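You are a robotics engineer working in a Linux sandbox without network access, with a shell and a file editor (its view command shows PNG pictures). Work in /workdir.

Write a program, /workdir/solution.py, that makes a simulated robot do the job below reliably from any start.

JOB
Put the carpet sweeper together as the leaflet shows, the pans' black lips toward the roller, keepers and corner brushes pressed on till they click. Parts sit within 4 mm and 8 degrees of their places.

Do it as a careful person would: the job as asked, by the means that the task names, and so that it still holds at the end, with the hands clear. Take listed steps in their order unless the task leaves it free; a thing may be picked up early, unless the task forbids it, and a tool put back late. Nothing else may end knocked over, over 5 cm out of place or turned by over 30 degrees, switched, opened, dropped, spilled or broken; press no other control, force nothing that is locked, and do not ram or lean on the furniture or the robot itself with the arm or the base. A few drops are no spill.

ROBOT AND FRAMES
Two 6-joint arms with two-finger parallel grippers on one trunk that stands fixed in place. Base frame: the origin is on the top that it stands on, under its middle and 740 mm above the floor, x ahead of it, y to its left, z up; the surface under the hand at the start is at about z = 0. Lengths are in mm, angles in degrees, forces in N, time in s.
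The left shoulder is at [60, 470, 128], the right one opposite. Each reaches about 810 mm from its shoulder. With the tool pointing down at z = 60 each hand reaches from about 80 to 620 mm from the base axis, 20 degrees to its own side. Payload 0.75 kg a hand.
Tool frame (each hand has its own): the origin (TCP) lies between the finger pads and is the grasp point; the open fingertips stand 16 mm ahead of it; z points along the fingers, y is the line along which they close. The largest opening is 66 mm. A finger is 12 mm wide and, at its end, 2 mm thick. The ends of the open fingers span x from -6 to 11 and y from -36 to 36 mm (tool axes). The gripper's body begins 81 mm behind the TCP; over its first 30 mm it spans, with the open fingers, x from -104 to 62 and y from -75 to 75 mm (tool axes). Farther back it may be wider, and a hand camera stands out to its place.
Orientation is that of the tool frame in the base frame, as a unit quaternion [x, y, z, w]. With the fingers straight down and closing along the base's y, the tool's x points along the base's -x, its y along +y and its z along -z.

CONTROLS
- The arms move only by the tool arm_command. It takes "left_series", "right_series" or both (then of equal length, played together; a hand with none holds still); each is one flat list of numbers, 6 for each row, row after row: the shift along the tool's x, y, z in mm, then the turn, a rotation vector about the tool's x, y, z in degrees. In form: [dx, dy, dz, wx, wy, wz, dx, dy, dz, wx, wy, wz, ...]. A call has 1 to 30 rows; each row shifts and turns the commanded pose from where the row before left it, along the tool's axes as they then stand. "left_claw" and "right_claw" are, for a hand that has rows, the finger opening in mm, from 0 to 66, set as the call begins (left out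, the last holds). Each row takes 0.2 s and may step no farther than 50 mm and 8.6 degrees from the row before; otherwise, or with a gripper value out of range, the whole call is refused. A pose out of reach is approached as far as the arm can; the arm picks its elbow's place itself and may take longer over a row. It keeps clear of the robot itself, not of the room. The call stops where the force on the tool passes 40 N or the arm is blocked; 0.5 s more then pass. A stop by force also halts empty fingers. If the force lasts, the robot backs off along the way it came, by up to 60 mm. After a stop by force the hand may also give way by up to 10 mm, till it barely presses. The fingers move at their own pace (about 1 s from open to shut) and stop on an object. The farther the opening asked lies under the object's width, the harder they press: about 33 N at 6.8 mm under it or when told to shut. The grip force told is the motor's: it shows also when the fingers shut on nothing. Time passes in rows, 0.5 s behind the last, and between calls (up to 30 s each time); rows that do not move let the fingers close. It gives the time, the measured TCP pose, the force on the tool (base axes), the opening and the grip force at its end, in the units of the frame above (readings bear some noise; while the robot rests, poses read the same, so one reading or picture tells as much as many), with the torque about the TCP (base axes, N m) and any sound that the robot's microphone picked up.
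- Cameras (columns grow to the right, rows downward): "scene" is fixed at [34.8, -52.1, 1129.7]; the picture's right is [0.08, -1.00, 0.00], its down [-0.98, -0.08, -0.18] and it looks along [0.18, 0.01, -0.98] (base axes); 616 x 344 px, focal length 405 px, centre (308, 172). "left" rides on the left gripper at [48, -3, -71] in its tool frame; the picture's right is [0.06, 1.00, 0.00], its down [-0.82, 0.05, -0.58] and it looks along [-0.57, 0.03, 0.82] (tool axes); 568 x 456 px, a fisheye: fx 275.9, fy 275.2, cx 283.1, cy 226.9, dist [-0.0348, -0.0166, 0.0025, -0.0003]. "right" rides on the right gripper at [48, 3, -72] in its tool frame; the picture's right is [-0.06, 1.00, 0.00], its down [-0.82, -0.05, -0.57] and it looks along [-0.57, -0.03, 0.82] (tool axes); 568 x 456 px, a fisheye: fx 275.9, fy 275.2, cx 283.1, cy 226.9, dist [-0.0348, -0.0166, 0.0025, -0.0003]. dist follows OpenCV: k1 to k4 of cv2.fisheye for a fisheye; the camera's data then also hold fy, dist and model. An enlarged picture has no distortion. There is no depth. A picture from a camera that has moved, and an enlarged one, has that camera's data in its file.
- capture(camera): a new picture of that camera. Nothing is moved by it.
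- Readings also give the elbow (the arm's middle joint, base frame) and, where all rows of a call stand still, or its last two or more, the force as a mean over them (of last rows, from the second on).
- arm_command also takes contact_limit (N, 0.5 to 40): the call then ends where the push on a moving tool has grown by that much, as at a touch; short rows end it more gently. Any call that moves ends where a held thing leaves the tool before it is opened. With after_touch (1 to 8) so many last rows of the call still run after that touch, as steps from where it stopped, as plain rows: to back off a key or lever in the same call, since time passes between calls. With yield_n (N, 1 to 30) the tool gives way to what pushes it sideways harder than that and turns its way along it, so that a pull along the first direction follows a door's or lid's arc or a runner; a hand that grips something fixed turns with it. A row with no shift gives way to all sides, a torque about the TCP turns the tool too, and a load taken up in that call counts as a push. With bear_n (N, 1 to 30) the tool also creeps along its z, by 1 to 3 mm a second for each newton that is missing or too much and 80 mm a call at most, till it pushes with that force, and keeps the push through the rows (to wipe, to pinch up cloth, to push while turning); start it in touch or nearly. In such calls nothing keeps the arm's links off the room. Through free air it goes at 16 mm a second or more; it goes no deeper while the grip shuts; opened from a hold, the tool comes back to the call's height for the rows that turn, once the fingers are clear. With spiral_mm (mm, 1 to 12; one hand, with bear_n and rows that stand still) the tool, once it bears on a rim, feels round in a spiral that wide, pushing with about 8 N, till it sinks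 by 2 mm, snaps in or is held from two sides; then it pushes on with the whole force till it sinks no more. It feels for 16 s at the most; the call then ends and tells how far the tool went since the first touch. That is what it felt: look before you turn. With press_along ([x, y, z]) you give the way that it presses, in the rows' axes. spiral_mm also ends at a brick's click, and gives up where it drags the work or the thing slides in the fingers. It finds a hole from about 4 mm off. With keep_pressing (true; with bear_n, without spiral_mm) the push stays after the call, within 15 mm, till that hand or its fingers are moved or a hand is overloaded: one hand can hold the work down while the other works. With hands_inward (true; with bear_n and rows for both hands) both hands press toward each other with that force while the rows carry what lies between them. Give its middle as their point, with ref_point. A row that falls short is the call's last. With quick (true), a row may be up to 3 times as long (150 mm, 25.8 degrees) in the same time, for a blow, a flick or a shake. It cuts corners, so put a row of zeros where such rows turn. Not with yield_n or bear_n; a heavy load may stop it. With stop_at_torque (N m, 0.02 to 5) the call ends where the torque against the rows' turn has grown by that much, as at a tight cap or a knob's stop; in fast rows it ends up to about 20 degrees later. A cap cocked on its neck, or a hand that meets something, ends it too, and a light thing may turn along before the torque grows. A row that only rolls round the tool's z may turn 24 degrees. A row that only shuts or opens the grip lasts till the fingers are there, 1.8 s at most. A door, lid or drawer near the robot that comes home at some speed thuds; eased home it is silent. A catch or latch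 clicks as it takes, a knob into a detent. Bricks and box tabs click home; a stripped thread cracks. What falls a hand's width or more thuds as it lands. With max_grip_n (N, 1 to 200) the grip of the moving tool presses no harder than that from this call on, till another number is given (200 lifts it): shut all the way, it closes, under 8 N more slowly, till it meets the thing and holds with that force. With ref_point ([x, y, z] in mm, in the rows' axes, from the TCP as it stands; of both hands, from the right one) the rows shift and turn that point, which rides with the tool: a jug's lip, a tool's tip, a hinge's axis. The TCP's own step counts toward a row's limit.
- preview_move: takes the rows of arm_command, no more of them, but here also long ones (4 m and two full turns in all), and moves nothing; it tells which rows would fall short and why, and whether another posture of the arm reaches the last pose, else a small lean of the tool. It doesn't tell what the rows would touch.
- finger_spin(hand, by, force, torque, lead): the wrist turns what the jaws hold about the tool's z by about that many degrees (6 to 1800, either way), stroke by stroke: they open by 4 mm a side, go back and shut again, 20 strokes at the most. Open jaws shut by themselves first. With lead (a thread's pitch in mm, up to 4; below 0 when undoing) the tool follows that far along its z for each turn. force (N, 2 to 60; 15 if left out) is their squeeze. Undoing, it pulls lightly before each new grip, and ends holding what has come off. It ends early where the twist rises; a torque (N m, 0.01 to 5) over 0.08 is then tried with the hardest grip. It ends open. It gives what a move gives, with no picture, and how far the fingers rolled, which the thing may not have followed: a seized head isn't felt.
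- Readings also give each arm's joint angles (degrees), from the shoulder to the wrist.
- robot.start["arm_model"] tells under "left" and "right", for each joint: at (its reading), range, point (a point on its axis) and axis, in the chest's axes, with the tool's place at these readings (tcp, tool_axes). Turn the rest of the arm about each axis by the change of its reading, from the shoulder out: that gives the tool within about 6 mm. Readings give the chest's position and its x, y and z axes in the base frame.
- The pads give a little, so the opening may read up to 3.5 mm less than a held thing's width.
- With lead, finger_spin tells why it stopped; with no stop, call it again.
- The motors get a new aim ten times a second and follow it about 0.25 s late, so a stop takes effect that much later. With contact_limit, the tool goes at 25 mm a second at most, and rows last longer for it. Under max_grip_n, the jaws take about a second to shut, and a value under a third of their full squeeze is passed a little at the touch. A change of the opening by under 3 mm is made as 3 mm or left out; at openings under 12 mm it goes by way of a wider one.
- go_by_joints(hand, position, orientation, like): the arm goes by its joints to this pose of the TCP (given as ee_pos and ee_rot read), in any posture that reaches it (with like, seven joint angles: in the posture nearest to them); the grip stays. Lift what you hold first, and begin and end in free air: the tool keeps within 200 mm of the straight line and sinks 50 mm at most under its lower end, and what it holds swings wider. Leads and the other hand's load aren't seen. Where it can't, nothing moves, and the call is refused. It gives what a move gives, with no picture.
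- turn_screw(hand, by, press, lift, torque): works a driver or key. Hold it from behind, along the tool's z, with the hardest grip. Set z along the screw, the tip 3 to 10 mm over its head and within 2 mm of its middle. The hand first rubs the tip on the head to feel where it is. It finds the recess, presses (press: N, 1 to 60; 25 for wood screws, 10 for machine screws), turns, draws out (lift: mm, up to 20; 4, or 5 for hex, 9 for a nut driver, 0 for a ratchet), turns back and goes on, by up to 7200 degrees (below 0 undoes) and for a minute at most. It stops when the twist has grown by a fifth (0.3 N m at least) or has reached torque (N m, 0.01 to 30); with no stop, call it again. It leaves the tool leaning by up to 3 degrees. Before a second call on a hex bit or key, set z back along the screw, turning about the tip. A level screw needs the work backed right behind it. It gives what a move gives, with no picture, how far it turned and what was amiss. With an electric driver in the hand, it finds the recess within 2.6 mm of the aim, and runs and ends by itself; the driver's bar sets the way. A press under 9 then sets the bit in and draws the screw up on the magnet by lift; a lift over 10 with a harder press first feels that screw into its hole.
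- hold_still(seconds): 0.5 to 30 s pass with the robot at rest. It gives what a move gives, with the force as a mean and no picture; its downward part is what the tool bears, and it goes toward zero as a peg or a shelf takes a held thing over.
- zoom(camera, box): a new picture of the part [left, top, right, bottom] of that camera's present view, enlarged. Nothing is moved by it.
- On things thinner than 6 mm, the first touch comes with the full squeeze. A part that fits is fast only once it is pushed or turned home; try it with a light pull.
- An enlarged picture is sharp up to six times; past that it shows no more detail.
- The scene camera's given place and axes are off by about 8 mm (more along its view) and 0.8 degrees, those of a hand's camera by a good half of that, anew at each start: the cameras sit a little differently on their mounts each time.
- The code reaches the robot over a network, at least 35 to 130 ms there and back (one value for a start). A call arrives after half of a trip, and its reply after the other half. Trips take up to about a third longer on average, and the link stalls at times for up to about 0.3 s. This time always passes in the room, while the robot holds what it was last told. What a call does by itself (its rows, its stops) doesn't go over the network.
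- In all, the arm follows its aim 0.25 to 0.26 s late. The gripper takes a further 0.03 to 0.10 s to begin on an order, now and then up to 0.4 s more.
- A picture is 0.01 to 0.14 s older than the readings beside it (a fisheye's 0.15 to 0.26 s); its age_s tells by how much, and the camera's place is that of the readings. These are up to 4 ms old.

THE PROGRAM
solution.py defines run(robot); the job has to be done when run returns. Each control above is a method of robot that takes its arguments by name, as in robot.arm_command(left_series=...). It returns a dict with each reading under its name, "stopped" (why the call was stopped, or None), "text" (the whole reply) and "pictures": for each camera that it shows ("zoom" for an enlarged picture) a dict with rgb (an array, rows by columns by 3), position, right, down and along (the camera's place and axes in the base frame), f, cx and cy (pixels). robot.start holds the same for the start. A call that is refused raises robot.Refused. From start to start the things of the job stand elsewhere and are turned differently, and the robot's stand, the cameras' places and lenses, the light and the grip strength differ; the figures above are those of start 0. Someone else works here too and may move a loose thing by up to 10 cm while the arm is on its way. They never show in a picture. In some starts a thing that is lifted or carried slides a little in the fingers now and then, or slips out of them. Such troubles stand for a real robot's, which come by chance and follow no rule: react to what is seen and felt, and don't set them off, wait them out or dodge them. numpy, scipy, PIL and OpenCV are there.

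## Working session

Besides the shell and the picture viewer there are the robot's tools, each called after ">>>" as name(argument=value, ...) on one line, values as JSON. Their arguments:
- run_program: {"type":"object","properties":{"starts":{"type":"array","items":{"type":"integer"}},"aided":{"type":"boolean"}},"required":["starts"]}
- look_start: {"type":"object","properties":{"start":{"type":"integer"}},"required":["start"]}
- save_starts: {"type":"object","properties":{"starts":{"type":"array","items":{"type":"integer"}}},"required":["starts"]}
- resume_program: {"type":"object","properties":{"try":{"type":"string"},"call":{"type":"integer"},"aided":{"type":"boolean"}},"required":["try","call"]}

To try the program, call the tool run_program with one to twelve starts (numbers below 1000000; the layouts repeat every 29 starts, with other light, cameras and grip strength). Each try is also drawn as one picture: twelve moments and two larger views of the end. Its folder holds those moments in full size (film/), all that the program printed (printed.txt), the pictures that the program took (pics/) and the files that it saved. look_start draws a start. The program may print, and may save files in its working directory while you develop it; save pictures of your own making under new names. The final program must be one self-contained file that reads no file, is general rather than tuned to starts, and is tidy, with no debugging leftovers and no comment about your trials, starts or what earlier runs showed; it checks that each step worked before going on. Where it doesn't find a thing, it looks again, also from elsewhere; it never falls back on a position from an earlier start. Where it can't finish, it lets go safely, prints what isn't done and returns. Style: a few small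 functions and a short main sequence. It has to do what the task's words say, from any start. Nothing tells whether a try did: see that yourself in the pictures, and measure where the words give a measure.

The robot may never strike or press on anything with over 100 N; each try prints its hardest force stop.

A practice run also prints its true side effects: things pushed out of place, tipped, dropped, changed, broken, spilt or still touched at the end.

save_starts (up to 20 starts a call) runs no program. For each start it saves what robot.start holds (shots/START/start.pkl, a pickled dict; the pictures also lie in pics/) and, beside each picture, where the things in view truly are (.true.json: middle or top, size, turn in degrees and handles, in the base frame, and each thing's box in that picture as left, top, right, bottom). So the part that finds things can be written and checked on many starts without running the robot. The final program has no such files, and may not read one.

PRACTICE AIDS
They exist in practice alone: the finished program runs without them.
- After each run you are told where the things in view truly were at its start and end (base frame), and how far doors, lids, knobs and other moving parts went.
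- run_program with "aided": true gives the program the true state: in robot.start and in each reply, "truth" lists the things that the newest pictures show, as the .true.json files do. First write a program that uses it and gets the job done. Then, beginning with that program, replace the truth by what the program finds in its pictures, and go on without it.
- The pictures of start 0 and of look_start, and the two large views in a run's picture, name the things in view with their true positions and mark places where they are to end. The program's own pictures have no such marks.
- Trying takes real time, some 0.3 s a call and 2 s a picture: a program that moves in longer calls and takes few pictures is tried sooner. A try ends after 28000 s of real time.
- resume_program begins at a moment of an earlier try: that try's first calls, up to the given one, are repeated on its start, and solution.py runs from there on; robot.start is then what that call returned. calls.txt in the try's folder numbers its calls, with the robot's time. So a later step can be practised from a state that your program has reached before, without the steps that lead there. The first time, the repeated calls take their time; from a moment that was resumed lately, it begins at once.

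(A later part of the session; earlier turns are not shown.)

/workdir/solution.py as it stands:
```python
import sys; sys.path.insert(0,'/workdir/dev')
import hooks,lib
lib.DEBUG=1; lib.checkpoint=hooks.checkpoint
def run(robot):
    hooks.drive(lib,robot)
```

>>> run_program(starts=[272,245,247,248,249,250,252,253])

```text
start 272: the program ran to its end; ended at 1020 s after 570 calls; force stops 0; side effects: none; picture: runs/047_start272/film.png
truly, at the start (base frame, mm): carpet sweeper housing middle [329.0, -124.0, 24.0], turned -87.0 degrees; brush roller middle [468.0, 200.0, 29.0], turned -90.0 degrees; sweeper comb middle [403.0, 200.0, 31.0], turned -90.0 degrees; dust pan middle [475.0, -410.0, 30.0], turned -90.0 degrees; sweeper wheel middle [309.0, -314.0, 31.0], turned -90.0 degrees; sweeper wheel middle [309.0, -378.0, 31.0], turned -90.0 degrees; sweeper comb middle [358.0, 200.0, 31.0], turned -90.0 degrees; dust pan middle [388.0, -410.0, 30.0], turned -90.0 degrees; sweeper wheel middle [309.0, -442.0, 31.0], turned -90.0 degrees; sweeper wheel middle [309.0, -506.0, 31.0], turned -90.0 degrees; axle keeper middle [303.0, 200.0, 18.0], turned 0.0 degrees; corner brush middle [289.0, -587.0, 12.0], turned -138.0 degrees; corner brush middle [160.0, -109.0, 12.0], turned -30.0 degrees; axle keeper middle [122.0, 208.0, 12.0], turned 9.0 degrees; corner brush middle [338.0, -584.0, 12.0], turned 61.0 degrees; corner brush middle [57.0, -144.0, 12.0], turned -107.0 degrees
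truly, at the end (base frame, mm): carpet sweeper housing middle [329.0, -124.0, 24.0], turned -87.0 degrees; brush roller middle [329.0, -122.0, 38.0], turned -87.0 degrees; sweeper comb middle [299.0, -126.0, 35.0], turned 93.0 degrees; dust pan middle [400.0, -122.0, 31.0], turned -87.0 degrees; sweeper wheel middle [283.0, -238.0, 36.0], turned -87.0 degrees; sweeper wheel middle [386.0, -232.0, 36.0], turned 93.0 degrees; sweeper comb middle [359.0, -123.0, 35.0], turned 93.0 degrees; dust pan middle [255.0, -129.0, 31.0], turned 93.0 degrees; sweeper wheel middle [376.0, -10.0, 36.0], turned 93.0 degrees; sweeper wheel middle [272.0, -15.0, 36.0], turned 93.0 degrees; axle keeper middle [325.0, -34.0, 48.0], turned 93.0 degrees; corner brush middle [231.0, -18.0, 50.0], turned -16.0 degrees; corner brush middle [427.0, -230.0, 50.0], turned 139.0 degrees; axle keeper middle [333.0, -214.0, 48.0], turned -87.0 degrees; corner brush middle [242.0, -239.0, 50.0], turned -42.0 degrees; corner brush middle [416.0, -9.0, 50.0], turned 106.0 degrees
The sweeper is put together.
 570 calls

start 245: the program ran to its end; ended at 1121 s after 673 calls; force stops 0; side effects: none; picture: runs/047_start245/film.png
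truly, at the start (base frame, mm): carpet sweeper housing middle [362.0, -114.0, 24.0], turned -92.0 degrees; brush roller middle [468.0, 200.0, 29.0], turned -90.0 degrees; sweeper comb middle [403.0, 200.0, 31.0], turned -90.0 degrees; dust pan middle [475.0, -410.0, 30.0], turned -90.0 degrees; sweeper wheel middle [309.0, -314.0, 31.0], turned -90.0 degrees; sweeper wheel middle [309.0, -378.0, 31.0], turned -90.0 degrees; sweeper comb middle [358.0, 200.0, 31.0], turned -90.0 degrees; dust pan middle [388.0, -410.0, 30.0], turned -90.0 degrees; sweeper wheel middle [309.0, -442.0, 31.0], turned -90.0 degrees; sweeper wheel middle [309.0, -506.0, 31.0], turned -90.0 degrees; axle keeper middle [118.0, 63.0, 12.0], turned 173.0 degrees; corner brush middle [137.0, -325.0, 12.0], turned 131.0 degrees; corner brush middle [200.0, -61.0, 12.0], turned -177.0 degrees; axle keeper middle [364.0, 49.0, 12.0], turned -90.0 degrees; corner brush middle [173.0, -598.0, 12.0], turned -30.0 degrees; corner brush middle [250.0, -359.0, 16.0], turned 15.0 degrees
truly, at the end (base frame, mm): carpet sweeper housing middle [361.0, -111.0, 24.0], turned -91.0 degrees; brush roller middle [361.0, -109.0, 38.0], turned -91.0 degrees; sweeper comb middle [391.0, -112.0, 35.0], turned -91.0 degrees; dust pan middle [432.0, -113.0, 31.0], turned -91.0 degrees; sweeper wheel middle [306.0, -220.0, 36.0], turned -91.0 degrees; sweeper wheel middle [416.0, -1.0, 36.0], turned 89.0 degrees; sweeper comb middle [331.0, -109.0, 35.0], turned 88.0 degrees; dust pan middle [287.0, -109.0, 31.0], turned 89.0 degrees; sweeper wheel middle [410.0, -224.0, 36.0], turned -91.0 degrees; sweeper wheel middle [311.0, 3.0, 36.0], turned 89.0 degrees; axle keeper middle [363.0, -21.0, 48.0], turned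 -91.0 degrees; corner brush middle [456.0, -2.0, 50.0], turned -78.0 degrees; corner brush middle [451.0, -224.0, 50.0], turned -73.0 degrees; axle keeper middle [359.0, -201.0, 48.0], turned -91.0 degrees; corner brush middle [271.0, 3.0, 50.0], turned 163.0 degrees; corner brush middle [266.0, -219.0, 50.0], turned -145.0 degrees
comb: the comb does not go into its place
The sweeper is put together.
 673 calls

start 247: the program ran to its end; ended at 979 s after 564 calls; force stops 0; side effects: none; picture: runs/047_start247/film.png
truly, at the start (base frame, mm): carpet sweeper housing middle [326.0, -96.0, 24.0], turned -92.0 degrees; brush roller middle [467.0, 200.0, 29.0], turned -90.0 degrees; sweeper comb middle [403.0, 200.0, 31.0], turned -90.0 degrees; dust pan middle [475.0, -410.0, 30.0], turned -90.0 degrees; sweeper wheel middle [309.0, -314.0, 31.0], turned -90.0 degrees; sweeper wheel middle [309.0, -378.0, 31.0], turned -90.0 degrees; sweeper comb middle [358.0, 200.0, 31.0], turned -90.0 degrees; dust pan middle [388.0, -410.0, 30.0], turned -90.0 degrees; sweeper wheel middle [309.0, -442.0, 31.0], turned -90.0 degrees; sweeper wheel middle [309.0, -506.0, 31.0], turned -90.0 degrees; axle keeper middle [303.0, 200.0, 18.0], turned 0.0 degrees; corner brush middle [149.0, -163.0, 12.0], turned 119.0 degrees; corner brush middle [170.0, -276.0, 12.0], turned -118.0 degrees; axle keeper middle [198.0, 251.0, 14.0], turned 36.0 degrees; corner brush middle [425.0, -521.0, 16.0], turned -88.0 degrees; corner brush middle [262.0, -601.0, 12.0], turned 9.0 degrees
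truly, at the end (base frame, mm): carpet sweeper housing middle [326.0, -96.0, 24.0], turned -93.0 degrees; brush roller middle [326.0, -94.0, 38.0], turned -93.0 degrees; sweeper comb middle [296.0, -95.0, 35.0], turned 87.0 degrees; dust pan middle [252.0, -95.0, 31.0], turned 87.0 degrees; sweeper wheel middle [268.0, -205.0, 36.0], turned -92.0 degrees; sweeper wheel middle [372.0, -209.0, 36.0], turned -93.0 degrees; sweeper comb middle [356.0, -98.0, 35.0], turned 87.0 degrees; dust pan middle [399.0, -100.0, 31.0], turned -92.0 degrees; sweeper wheel middle [382.0, 12.0, 36.0], turned 87.0 degrees; sweeper wheel middle [279.0, 18.0, 36.0], turned 88.0 degrees; axle keeper middle [322.0, -186.0, 48.0], turned 87.0 degrees; corner brush middle [413.0, -211.0, 50.0], turned -17.0 degrees; corner brush middle [423.0, 10.0, 50.0], turned 30.0 degrees; axle keeper middle [330.0, -7.0, 48.0], turned -92.0 degrees; corner brush middle [228.0, -203.0, 50.0], turned 178.0 degrees; corner brush middle [238.0, 19.0, 50.0], turned 126.0 degrees
The sweeper is put together.
 564 calls

start 248: the program ran to its end; ended at 1314 s after 704 calls; force stops 0; side effects: none; picture: runs/047_start248/film.png
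truly, at the start (base frame, mm): carpet sweeper housing middle [338.0, -5.0, 24.0], turned -91.0 degrees; brush roller middle [468.0, 300.0, 29.0], turned -90.0 degrees; sweeper comb middle [403.0, 300.0, 31.0], turned -90.0 degrees; dust pan middle [475.0, -310.0, 30.0], turned -90.0 degrees; sweeper wheel middle [309.0, -214.0, 31.0], turned -90.0 degrees; sweeper wheel middle [309.0, -278.0, 31.0], turned -90.0 degrees; sweeper comb middle [358.0, 300.0, 31.0], turned -90.0 degrees; dust pan middle [388.0, -310.0, 30.0], turned -90.0 degrees; sweeper wheel middle [309.0, -342.0, 31.0], turned -90.0 degrees; sweeper wheel middle [309.0, -406.0, 31.0], turned -90.0 degrees; axle keeper middle [164.0, 178.0, 12.0], turned -169.0 degrees; corner brush middle [486.0, -90.0, 12.0], turned -66.0 degrees; corner brush middle [162.0, -82.0, 12.0], turned -139.0 degrees; axle keeper middle [196.0, 365.0, 14.0], turned 120.0 degrees; corner brush middle [145.0, -235.0, 12.0], turned 79.0 degrees; corner brush middle [577.0, -257.0, 12.0], turned -104.0 degrees
truly, at the end (base frame, mm): carpet sweeper housing middle [338.0, -5.0, 24.0], turned -91.0 degrees; brush roller middle [338.0, -3.0, 38.0], turned 89.0 degrees; sweeper comb middle [308.0, -5.0, 35.0], turned -91.0 degrees; dust pan middle [264.0, -5.0, 31.0], turned 90.0 degrees; sweeper wheel middle [284.0, -114.0, 36.0], turned -91.0 degrees; sweeper wheel middle [391.0, 105.0, 36.0], turned -91.0 degrees; sweeper comb middle [368.0, -4.0, 35.0], turned 89.0 degrees; dust pan middle [411.0, -5.0, 31.0], turned -91.0 degrees; sweeper wheel middle [388.0, -116.0, 36.0], turned -91.0 degrees; sweeper wheel middle [287.0, 106.0, 36.0], turned -90.0 degrees; axle keeper middle [339.0, 85.0, 48.0], turned 89.0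 degrees; corner brush middle [244.0, -115.0, 50.0], turned 144.0 degrees; corner brush middle [432.0, 105.0, 50.0], turned -108.0 degrees; axle keeper middle [337.0, -95.0, 48.0], turned 90.0 degrees; corner brush middle [429.0, -117.0, 50.0], turned 18.0 degrees; corner brush middle [247.0, 107.0, 50.0], turned -120.0 degrees
pan: the fingers missed the pan
pan: stopped in row 6 (right hand): the held thing left the tool; the commanded
pan: stopped in row 6 (right hand): the held thing left the tool; the commanded
The sweeper is put together.
 704 calls

start 249: the program ran to its end; ended at 1119 s after 627 calls; force stops 0; side effects: none; picture: runs/047_start249/film.png
truly, at the start (base frame, mm): carpet sweeper housing middle [283.0, -75.0, 24.0], turned -91.0 degrees; brush roller middle [414.0, 228.0, 29.0], turned -89.0 degrees; sweeper comb middle [350.0, 227.0, 31.0], turned -89.0 degrees; dust pan middle [425.0, -360.0, 30.0], turned -90.0 degrees; sweeper wheel middle [259.0, -264.0, 31.0], turned -90.0 degrees; sweeper wheel middle [259.0, -328.0, 31.0], turned -90.0 degrees; sweeper comb middle [305.0, 226.0, 31.0], turned -89.0 degrees; dust pan middle [338.0, -360.0, 30.0], turned -90.0 degrees; sweeper wheel middle [259.0, -392.0, 31.0], turned -90.0 degrees; sweeper wheel middle [259.0, -456.0, 31.0], turned -90.0 degrees; axle keeper middle [250.0, 225.0, 18.0], turned 1.0 degrees; corner brush middle [411.0, -246.0, 16.0], turned 145.0 degrees; corner brush middle [550.0, -310.0, 12.0], turned -87.0 degrees; axle keeper middle [166.0, 209.0, 16.0], turned 0.0 degrees; corner brush middle [122.0, -217.0, 12.0], turned 20.0 degrees; corner brush middle [227.0, -531.0, 12.0], turned -119.0 degrees
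truly, at the end (base frame, mm): carpet sweeper housing middle [283.0, -75.0, 24.0], turned -91.0 degrees; brush roller middle [283.0, -73.0, 38.0], turned -91.0 degrees; sweeper comb middle [253.0, -76.0, 35.0], turned -91.0 degrees; dust pan middle [212.0, -73.0, 31.0], turned 89.0 degrees; sweeper wheel middle [336.0, 35.0, 36.0], turned -91.0 degrees; sweeper wheel middle [334.0, -187.0, 36.0], turned -91.0 degrees; sweeper comb middle [313.0, -77.0, 35.0], turned -91.0 degrees; dust pan middle [354.0, -78.0, 31.0], turned -91.0 degrees; sweeper wheel middle [232.0, 37.0, 36.0], turned 90.0 degrees; sweeper wheel middle [230.0, -186.0, 36.0], turned 89.0 degrees; axle keeper middle [281.0, -165.0, 48.0], turned -91.0 degrees; corner brush middle [377.0, 34.0, 50.0], turned 88.0 degrees; corner brush middle [189.0, -185.0, 50.0], turned -27.0 degrees; axle keeper middle [284.0, 15.0, 48.0], turned -91.0 degrees; corner brush middle [374.0, -188.0, 50.0], turned -171.0 degrees; corner brush middle [192.0, 37.0, 50.0], turned 45.0 degrees
corner brush: the corner brush is not between the fingers
The sweeper is put together.
 627 calls

start 250: the program ran to its end; ended at 1216 s after 671 calls; force stops 0; side effects: none; picture: runs/047_start250/film.png
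truly, at the start (base frame, mm): carpet sweeper housing middle [322.0, -10.0, 24.0], turned -91.0 degrees; brush roller middle [461.0, 323.0, 29.0], turned -87.0 degrees; sweeper comb middle [396.0, 320.0, 31.0], turned -87.0 degrees; dust pan middle [475.0, -310.0, 30.0], turned -90.0 degrees; sweeper wheel middle [309.0, -214.0, 31.0], turned -90.0 degrees; sweeper wheel middle [309.0, -278.0, 31.0], turned -90.0 degrees; sweeper comb middle [351.0, 318.0, 31.0], turned -87.0 degrees; dust pan middle [388.0, -310.0, 30.0], turned -90.0 degrees; sweeper wheel middle [309.0, -342.0, 31.0], turned -90.0 degrees; sweeper wheel middle [309.0, -406.0, 31.0], turned -90.0 degrees; axle keeper middle [296.0, 316.0, 18.0], turned 3.0 degrees; corner brush middle [287.0, -493.0, 12.0], turned 178.0 degrees; corner brush middle [241.0, -401.0, 16.0], turned -36.0 degrees; axle keeper middle [185.0, 282.0, 14.0], turned -20.0 degrees; corner brush middle [137.0, 31.0, 12.0], turned -43.0 degrees; corner brush middle [434.0, -425.0, 16.0], turned 37.0 degrees
truly, at the end (base frame, mm): carpet sweeper housing middle [321.0, -10.0, 24.0], turned -90.0 degrees; brush roller middle [321.0, -8.0, 38.0], turned 90.0 degrees; sweeper comb middle [352.0, -11.0, 35.0], turned 90.0 degrees; dust pan middle [249.0, -10.0, 31.0], turned 89.0 degrees; sweeper wheel middle [373.0, 101.0, 36.0], turned -90.0 degrees; sweeper wheel middle [373.0, -121.0, 36.0], turned -90.0 degrees; sweeper comb middle [292.0, -11.0, 35.0], turned 90.0 degrees; dust pan middle [394.0, -10.0, 31.0], turned -90.0 degrees; sweeper wheel middle [269.0, -121.0, 36.0], turned 90.0 degrees; sweeper wheel middle [270.0, 100.0, 36.0], turned -90.0 degrees; axle keeper middle [321.0, -100.0, 48.0], turned -90.0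 degrees; corner brush middle [229.0, -121.0, 50.0], turned 117.0 degrees; corner brush middle [229.0, 101.0, 50.0], turned -144.0 degrees; axle keeper middle [321.0, 80.0, 48.0], turned -90.0 degrees; corner brush middle [414.0, 101.0, 50.0], turned -102.0 degrees; corner brush middle [414.0, -121.0, 50.0], turned 7.0 degrees
The sweeper is put together.
 671 calls

start 252: the program ran to its end; ended at 1302 s after 679 calls; force stops 0; side effects: none; picture: runs/047_start252/film.png
truly, at the start (base frame, mm): carpet sweeper housing middle [361.0, -12.0, 24.0], turned -85.0 degrees; brush roller middle [458.0, 285.0, 29.0], turned -93.0 degrees; sweeper comb middle [393.0, 288.0, 31.0], turned -93.0 degrees; dust pan middle [475.0, -310.0, 30.0], turned -90.0 degrees; sweeper wheel middle [309.0, -214.0, 31.0], turned -90.0 degrees; sweeper wheel middle [309.0, -278.0, 31.0], turned -90.0 degrees; sweeper comb middle [348.0, 290.0, 31.0], turned -93.0 degrees; dust pan middle [388.0, -310.0, 30.0], turned -90.0 degrees; sweeper wheel middle [309.0, -342.0, 31.0], turned -90.0 degrees; sweeper wheel middle [309.0, -406.0, 31.0], turned -90.0 degrees; axle keeper middle [293.0, 293.0, 18.0], turned -3.0 degrees; corner brush middle [94.0, -9.0, 12.0], turned 146.0 degrees; corner brush middle [97.0, -184.0, 12.0], turned -179.0 degrees; axle keeper middle [167.0, 221.0, 14.0], turned 118.0 degrees; corner brush middle [224.0, -316.0, 16.0], turned 127.0 degrees; corner brush middle [250.0, -221.0, 16.0], turned -152.0 degrees
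truly, at the end (base frame, mm): carpet sweeper housing middle [362.0, -12.0, 24.0], turned -85.0 degrees; brush roller middle [362.0, -11.0, 38.0], turned 95.0 degrees; sweeper comb middle [332.0, -16.0, 35.0], turned 95.0 degrees; dust pan middle [435.0, -5.0, 31.0], turned -85.0 degrees; sweeper wheel middle [404.0, 102.0, 36.0], turned -84.0 degrees; sweeper wheel middle [320.0, -126.0, 36.0], turned -85.0 degrees; sweeper comb middle [391.0, -9.0, 35.0], turned -85.0 degrees; dust pan middle [291.0, -20.0, 31.0], turned 95.0 degrees; sweeper wheel middle [300.0, 93.0, 36.0], turned 95.0 degrees; sweeper wheel middle [423.0, -118.0, 36.0], turned 95.0 degrees; axle keeper middle [354.0, 78.0, 48.0], turned -85.0 degrees; corner brush middle [260.0, 91.0, 50.0], turned 150.0 degrees; corner brush middle [444.0, 107.0, 50.0], turned -54.0 degrees; axle keeper middle [369.0, -102.0, 48.0], turned 95.0 degrees; corner brush middle [279.0, -131.0, 50.0], turned 27.0 degrees; corner brush middle [463.0, -114.0, 50.0], turned 2.0 degrees
corner brush: stopped in row 7 (left hand): the held thing left the tool; the co
The sweeper is put together.
 679 calls

start 253: the program ran to its end; ended at 1105 s after 632 calls; force stops 0; side effects: none; picture: runs/047_start253/film.png
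truly, at the start (base frame, mm): carpet sweeper housing middle [334.0, 0.0, 24.0], turned -92.0 degrees; brush roller middle [467.0, 300.0, 29.0], turned -90.0 degrees; sweeper comb middle [403.0, 300.0, 31.0], turned -90.0 degrees; dust pan middle [475.0, -310.0, 30.0], turned -90.0 degrees; sweeper wheel middle [309.0, -214.0, 31.0], turned -90.0 degrees; sweeper wheel middle [309.0, -278.0, 31.0], turned -90.0 degrees; sweeper comb middle [358.0, 300.0, 31.0], turned -90.0 degrees; dust pan middle [388.0, -310.0, 30.0], turned -90.0 degrees; sweeper wheel middle [309.0, -342.0, 31.0], turned -90.0 degrees; sweeper wheel middle [309.0, -406.0, 31.0], turned -90.0 degrees; axle keeper middle [57.0, 167.0, 12.0], turned 165.0 degrees; corner brush middle [45.0, -289.0, 12.0], turned -132.0 degrees; corner brush middle [139.0, 16.0, 12.0], turned 85.0 degrees; axle keeper middle [256.0, 389.0, 15.0], turned -146.0 degrees; corner brush middle [105.0, -66.0, 12.0], turned -174.0 degrees; corner brush middle [75.0, -132.0, 12.0], turned 157.0 degrees
truly, at the end (base frame, mm): carpet sweeper housing middle [333.0, 0.0, 24.0], turned -92.0 degrees; brush roller middle [333.0, 2.0, 38.0], turned -92.0 degrees; sweeper comb middle [303.0, 0.0, 35.0], turned -92.0 degrees; dust pan middle [260.0, 3.0, 31.0], turned 88.0 degrees; sweeper wheel middle [381.0, -112.0, 36.0], turned 88.0 degrees; sweeper wheel middle [389.0, 110.0, 36.0], turned 88.0 degrees; sweeper comb middle [363.0, -2.0, 35.0], turned -92.0 degrees; dust pan middle [405.0, -4.0, 31.0], turned -92.0 degrees; sweeper wheel middle [277.0, -110.0, 36.0], turned -92.0 degrees; sweeper wheel middle [285.0, 112.0, 36.0], turned -92.0 degrees; axle keeper middle [336.0, 90.0, 48.0], turned -92.0 degrees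; corner brush middle [245.0, 114.0, 50.0], turned -73.0 degrees; corner brush middle [429.0, 107.0, 50.0], turned 22.0 degrees; axle keeper middle [330.0, -90.0, 48.0], turned 88.0 degrees; corner brush middle [421.0, -114.0, 50.0], turned -134.0 degrees; corner brush middle [236.0, -108.0, 50.0], turned 65.0 degrees
pan: the pan is not between the fingers
The sweeper is put together.
 632 calls
```

```bash
cd /workdir/dev; ls; wc -l p*.py; cat final.py
```

```text
__pycache__
aid.py
bak
base0.py
build.sh
col.py
devdriver.py
dropdriver.py
dropset.py
ds.py
e1.py
ed.py
ends.py
exp.py
final.py
fits.py
hm.py
hooks.py
kin0.py
lay.py
lib.py
loc.py
m_f.py
m_h.py
m_h2.py
m_h3.py
m_p.py
m_q.py
meas.py
mont.py
old
out_a.txt
out_b.txt
p1_geom.py
p2_shapes.py
p3_vision.py
p4_kin.py
p5_arm.py
p6_cal.py
p7_find.py
p8_plan.py
p9_job.py
rect0.py
refit.py
safe_032.py
sl.py
st.py
sv.py
t1.py
t10.py
t11.py
t12.py
t13.py
t14.py
t15.py
t16.py
t17.py
t18.py
t19.py
t2.py
t20.py
t21.py
t22.py
t23.py
t24.py
t25.py
t26.py
t27.py
t28.py
t29.py
t3.py
t30.py
t31.py
t32.py
t33.py
t34.py
t35.py
t36.py
t37.py
t38.py
t39.py
t4.py
t40.py
t41.py
t42.py
t43.py
t44.py
t45.py
t46.py
t47.py
t48.py
t49.py
t5.py
t50.py
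t51.py
t6.py
t60.py
t61.py
t62.py
t63.py
t64.py
t65.py
t7.py
t70.py
t71.py
t72.py
t73.py
t74.py
t75.py
t76.py
t77.py
t8.py
t80.py
t81.py
t82.py
t83.py
t84.py
t85.py
t86.py
t87.py
t88.py
t89.py
t9.py
t90.py
t91.py
t92.py
tr.py
viz.py
  168 p1_geom.py
  177 p2_shapes.py
  248 p3_vision.py
   78 p4_kin.py
  173 p5_arm.py
   80 p6_cal.py
  220 p7_find.py
  131 p8_plan.py
  535 p9_job.py
 1810 total
"""Builds the single-file program from the parts, without the debugging lines."""
import glob,re,sys
src=''.join(open(f).read() for f in sorted(glob.glob('/workdir/dev/p[0-9]_*.py')))
out=[]
for l in src.split('\n'):
    if l.strip()=='DEBUG=0': continue
    if l.strip().startswith('if DEBUG'):
        if out[-1].strip().startswith('except') : out.append(l[:len(l)-len(l.lstrip())]+'pass#X')
        continue
    if out and out[-1].endswith('pass#X'):
        ind=len(out[-1])-len(out[-1].lstrip())
        if l.strip() and len(l)-len(l.lstrip())==ind: out.pop()
        else: out[-1]=out[-1][:-2]
    out.append(l)
open(sys.argv[1] if len(sys.argv)>1 else '/workdir/solution.py','w').write('\n'.join(out))
```

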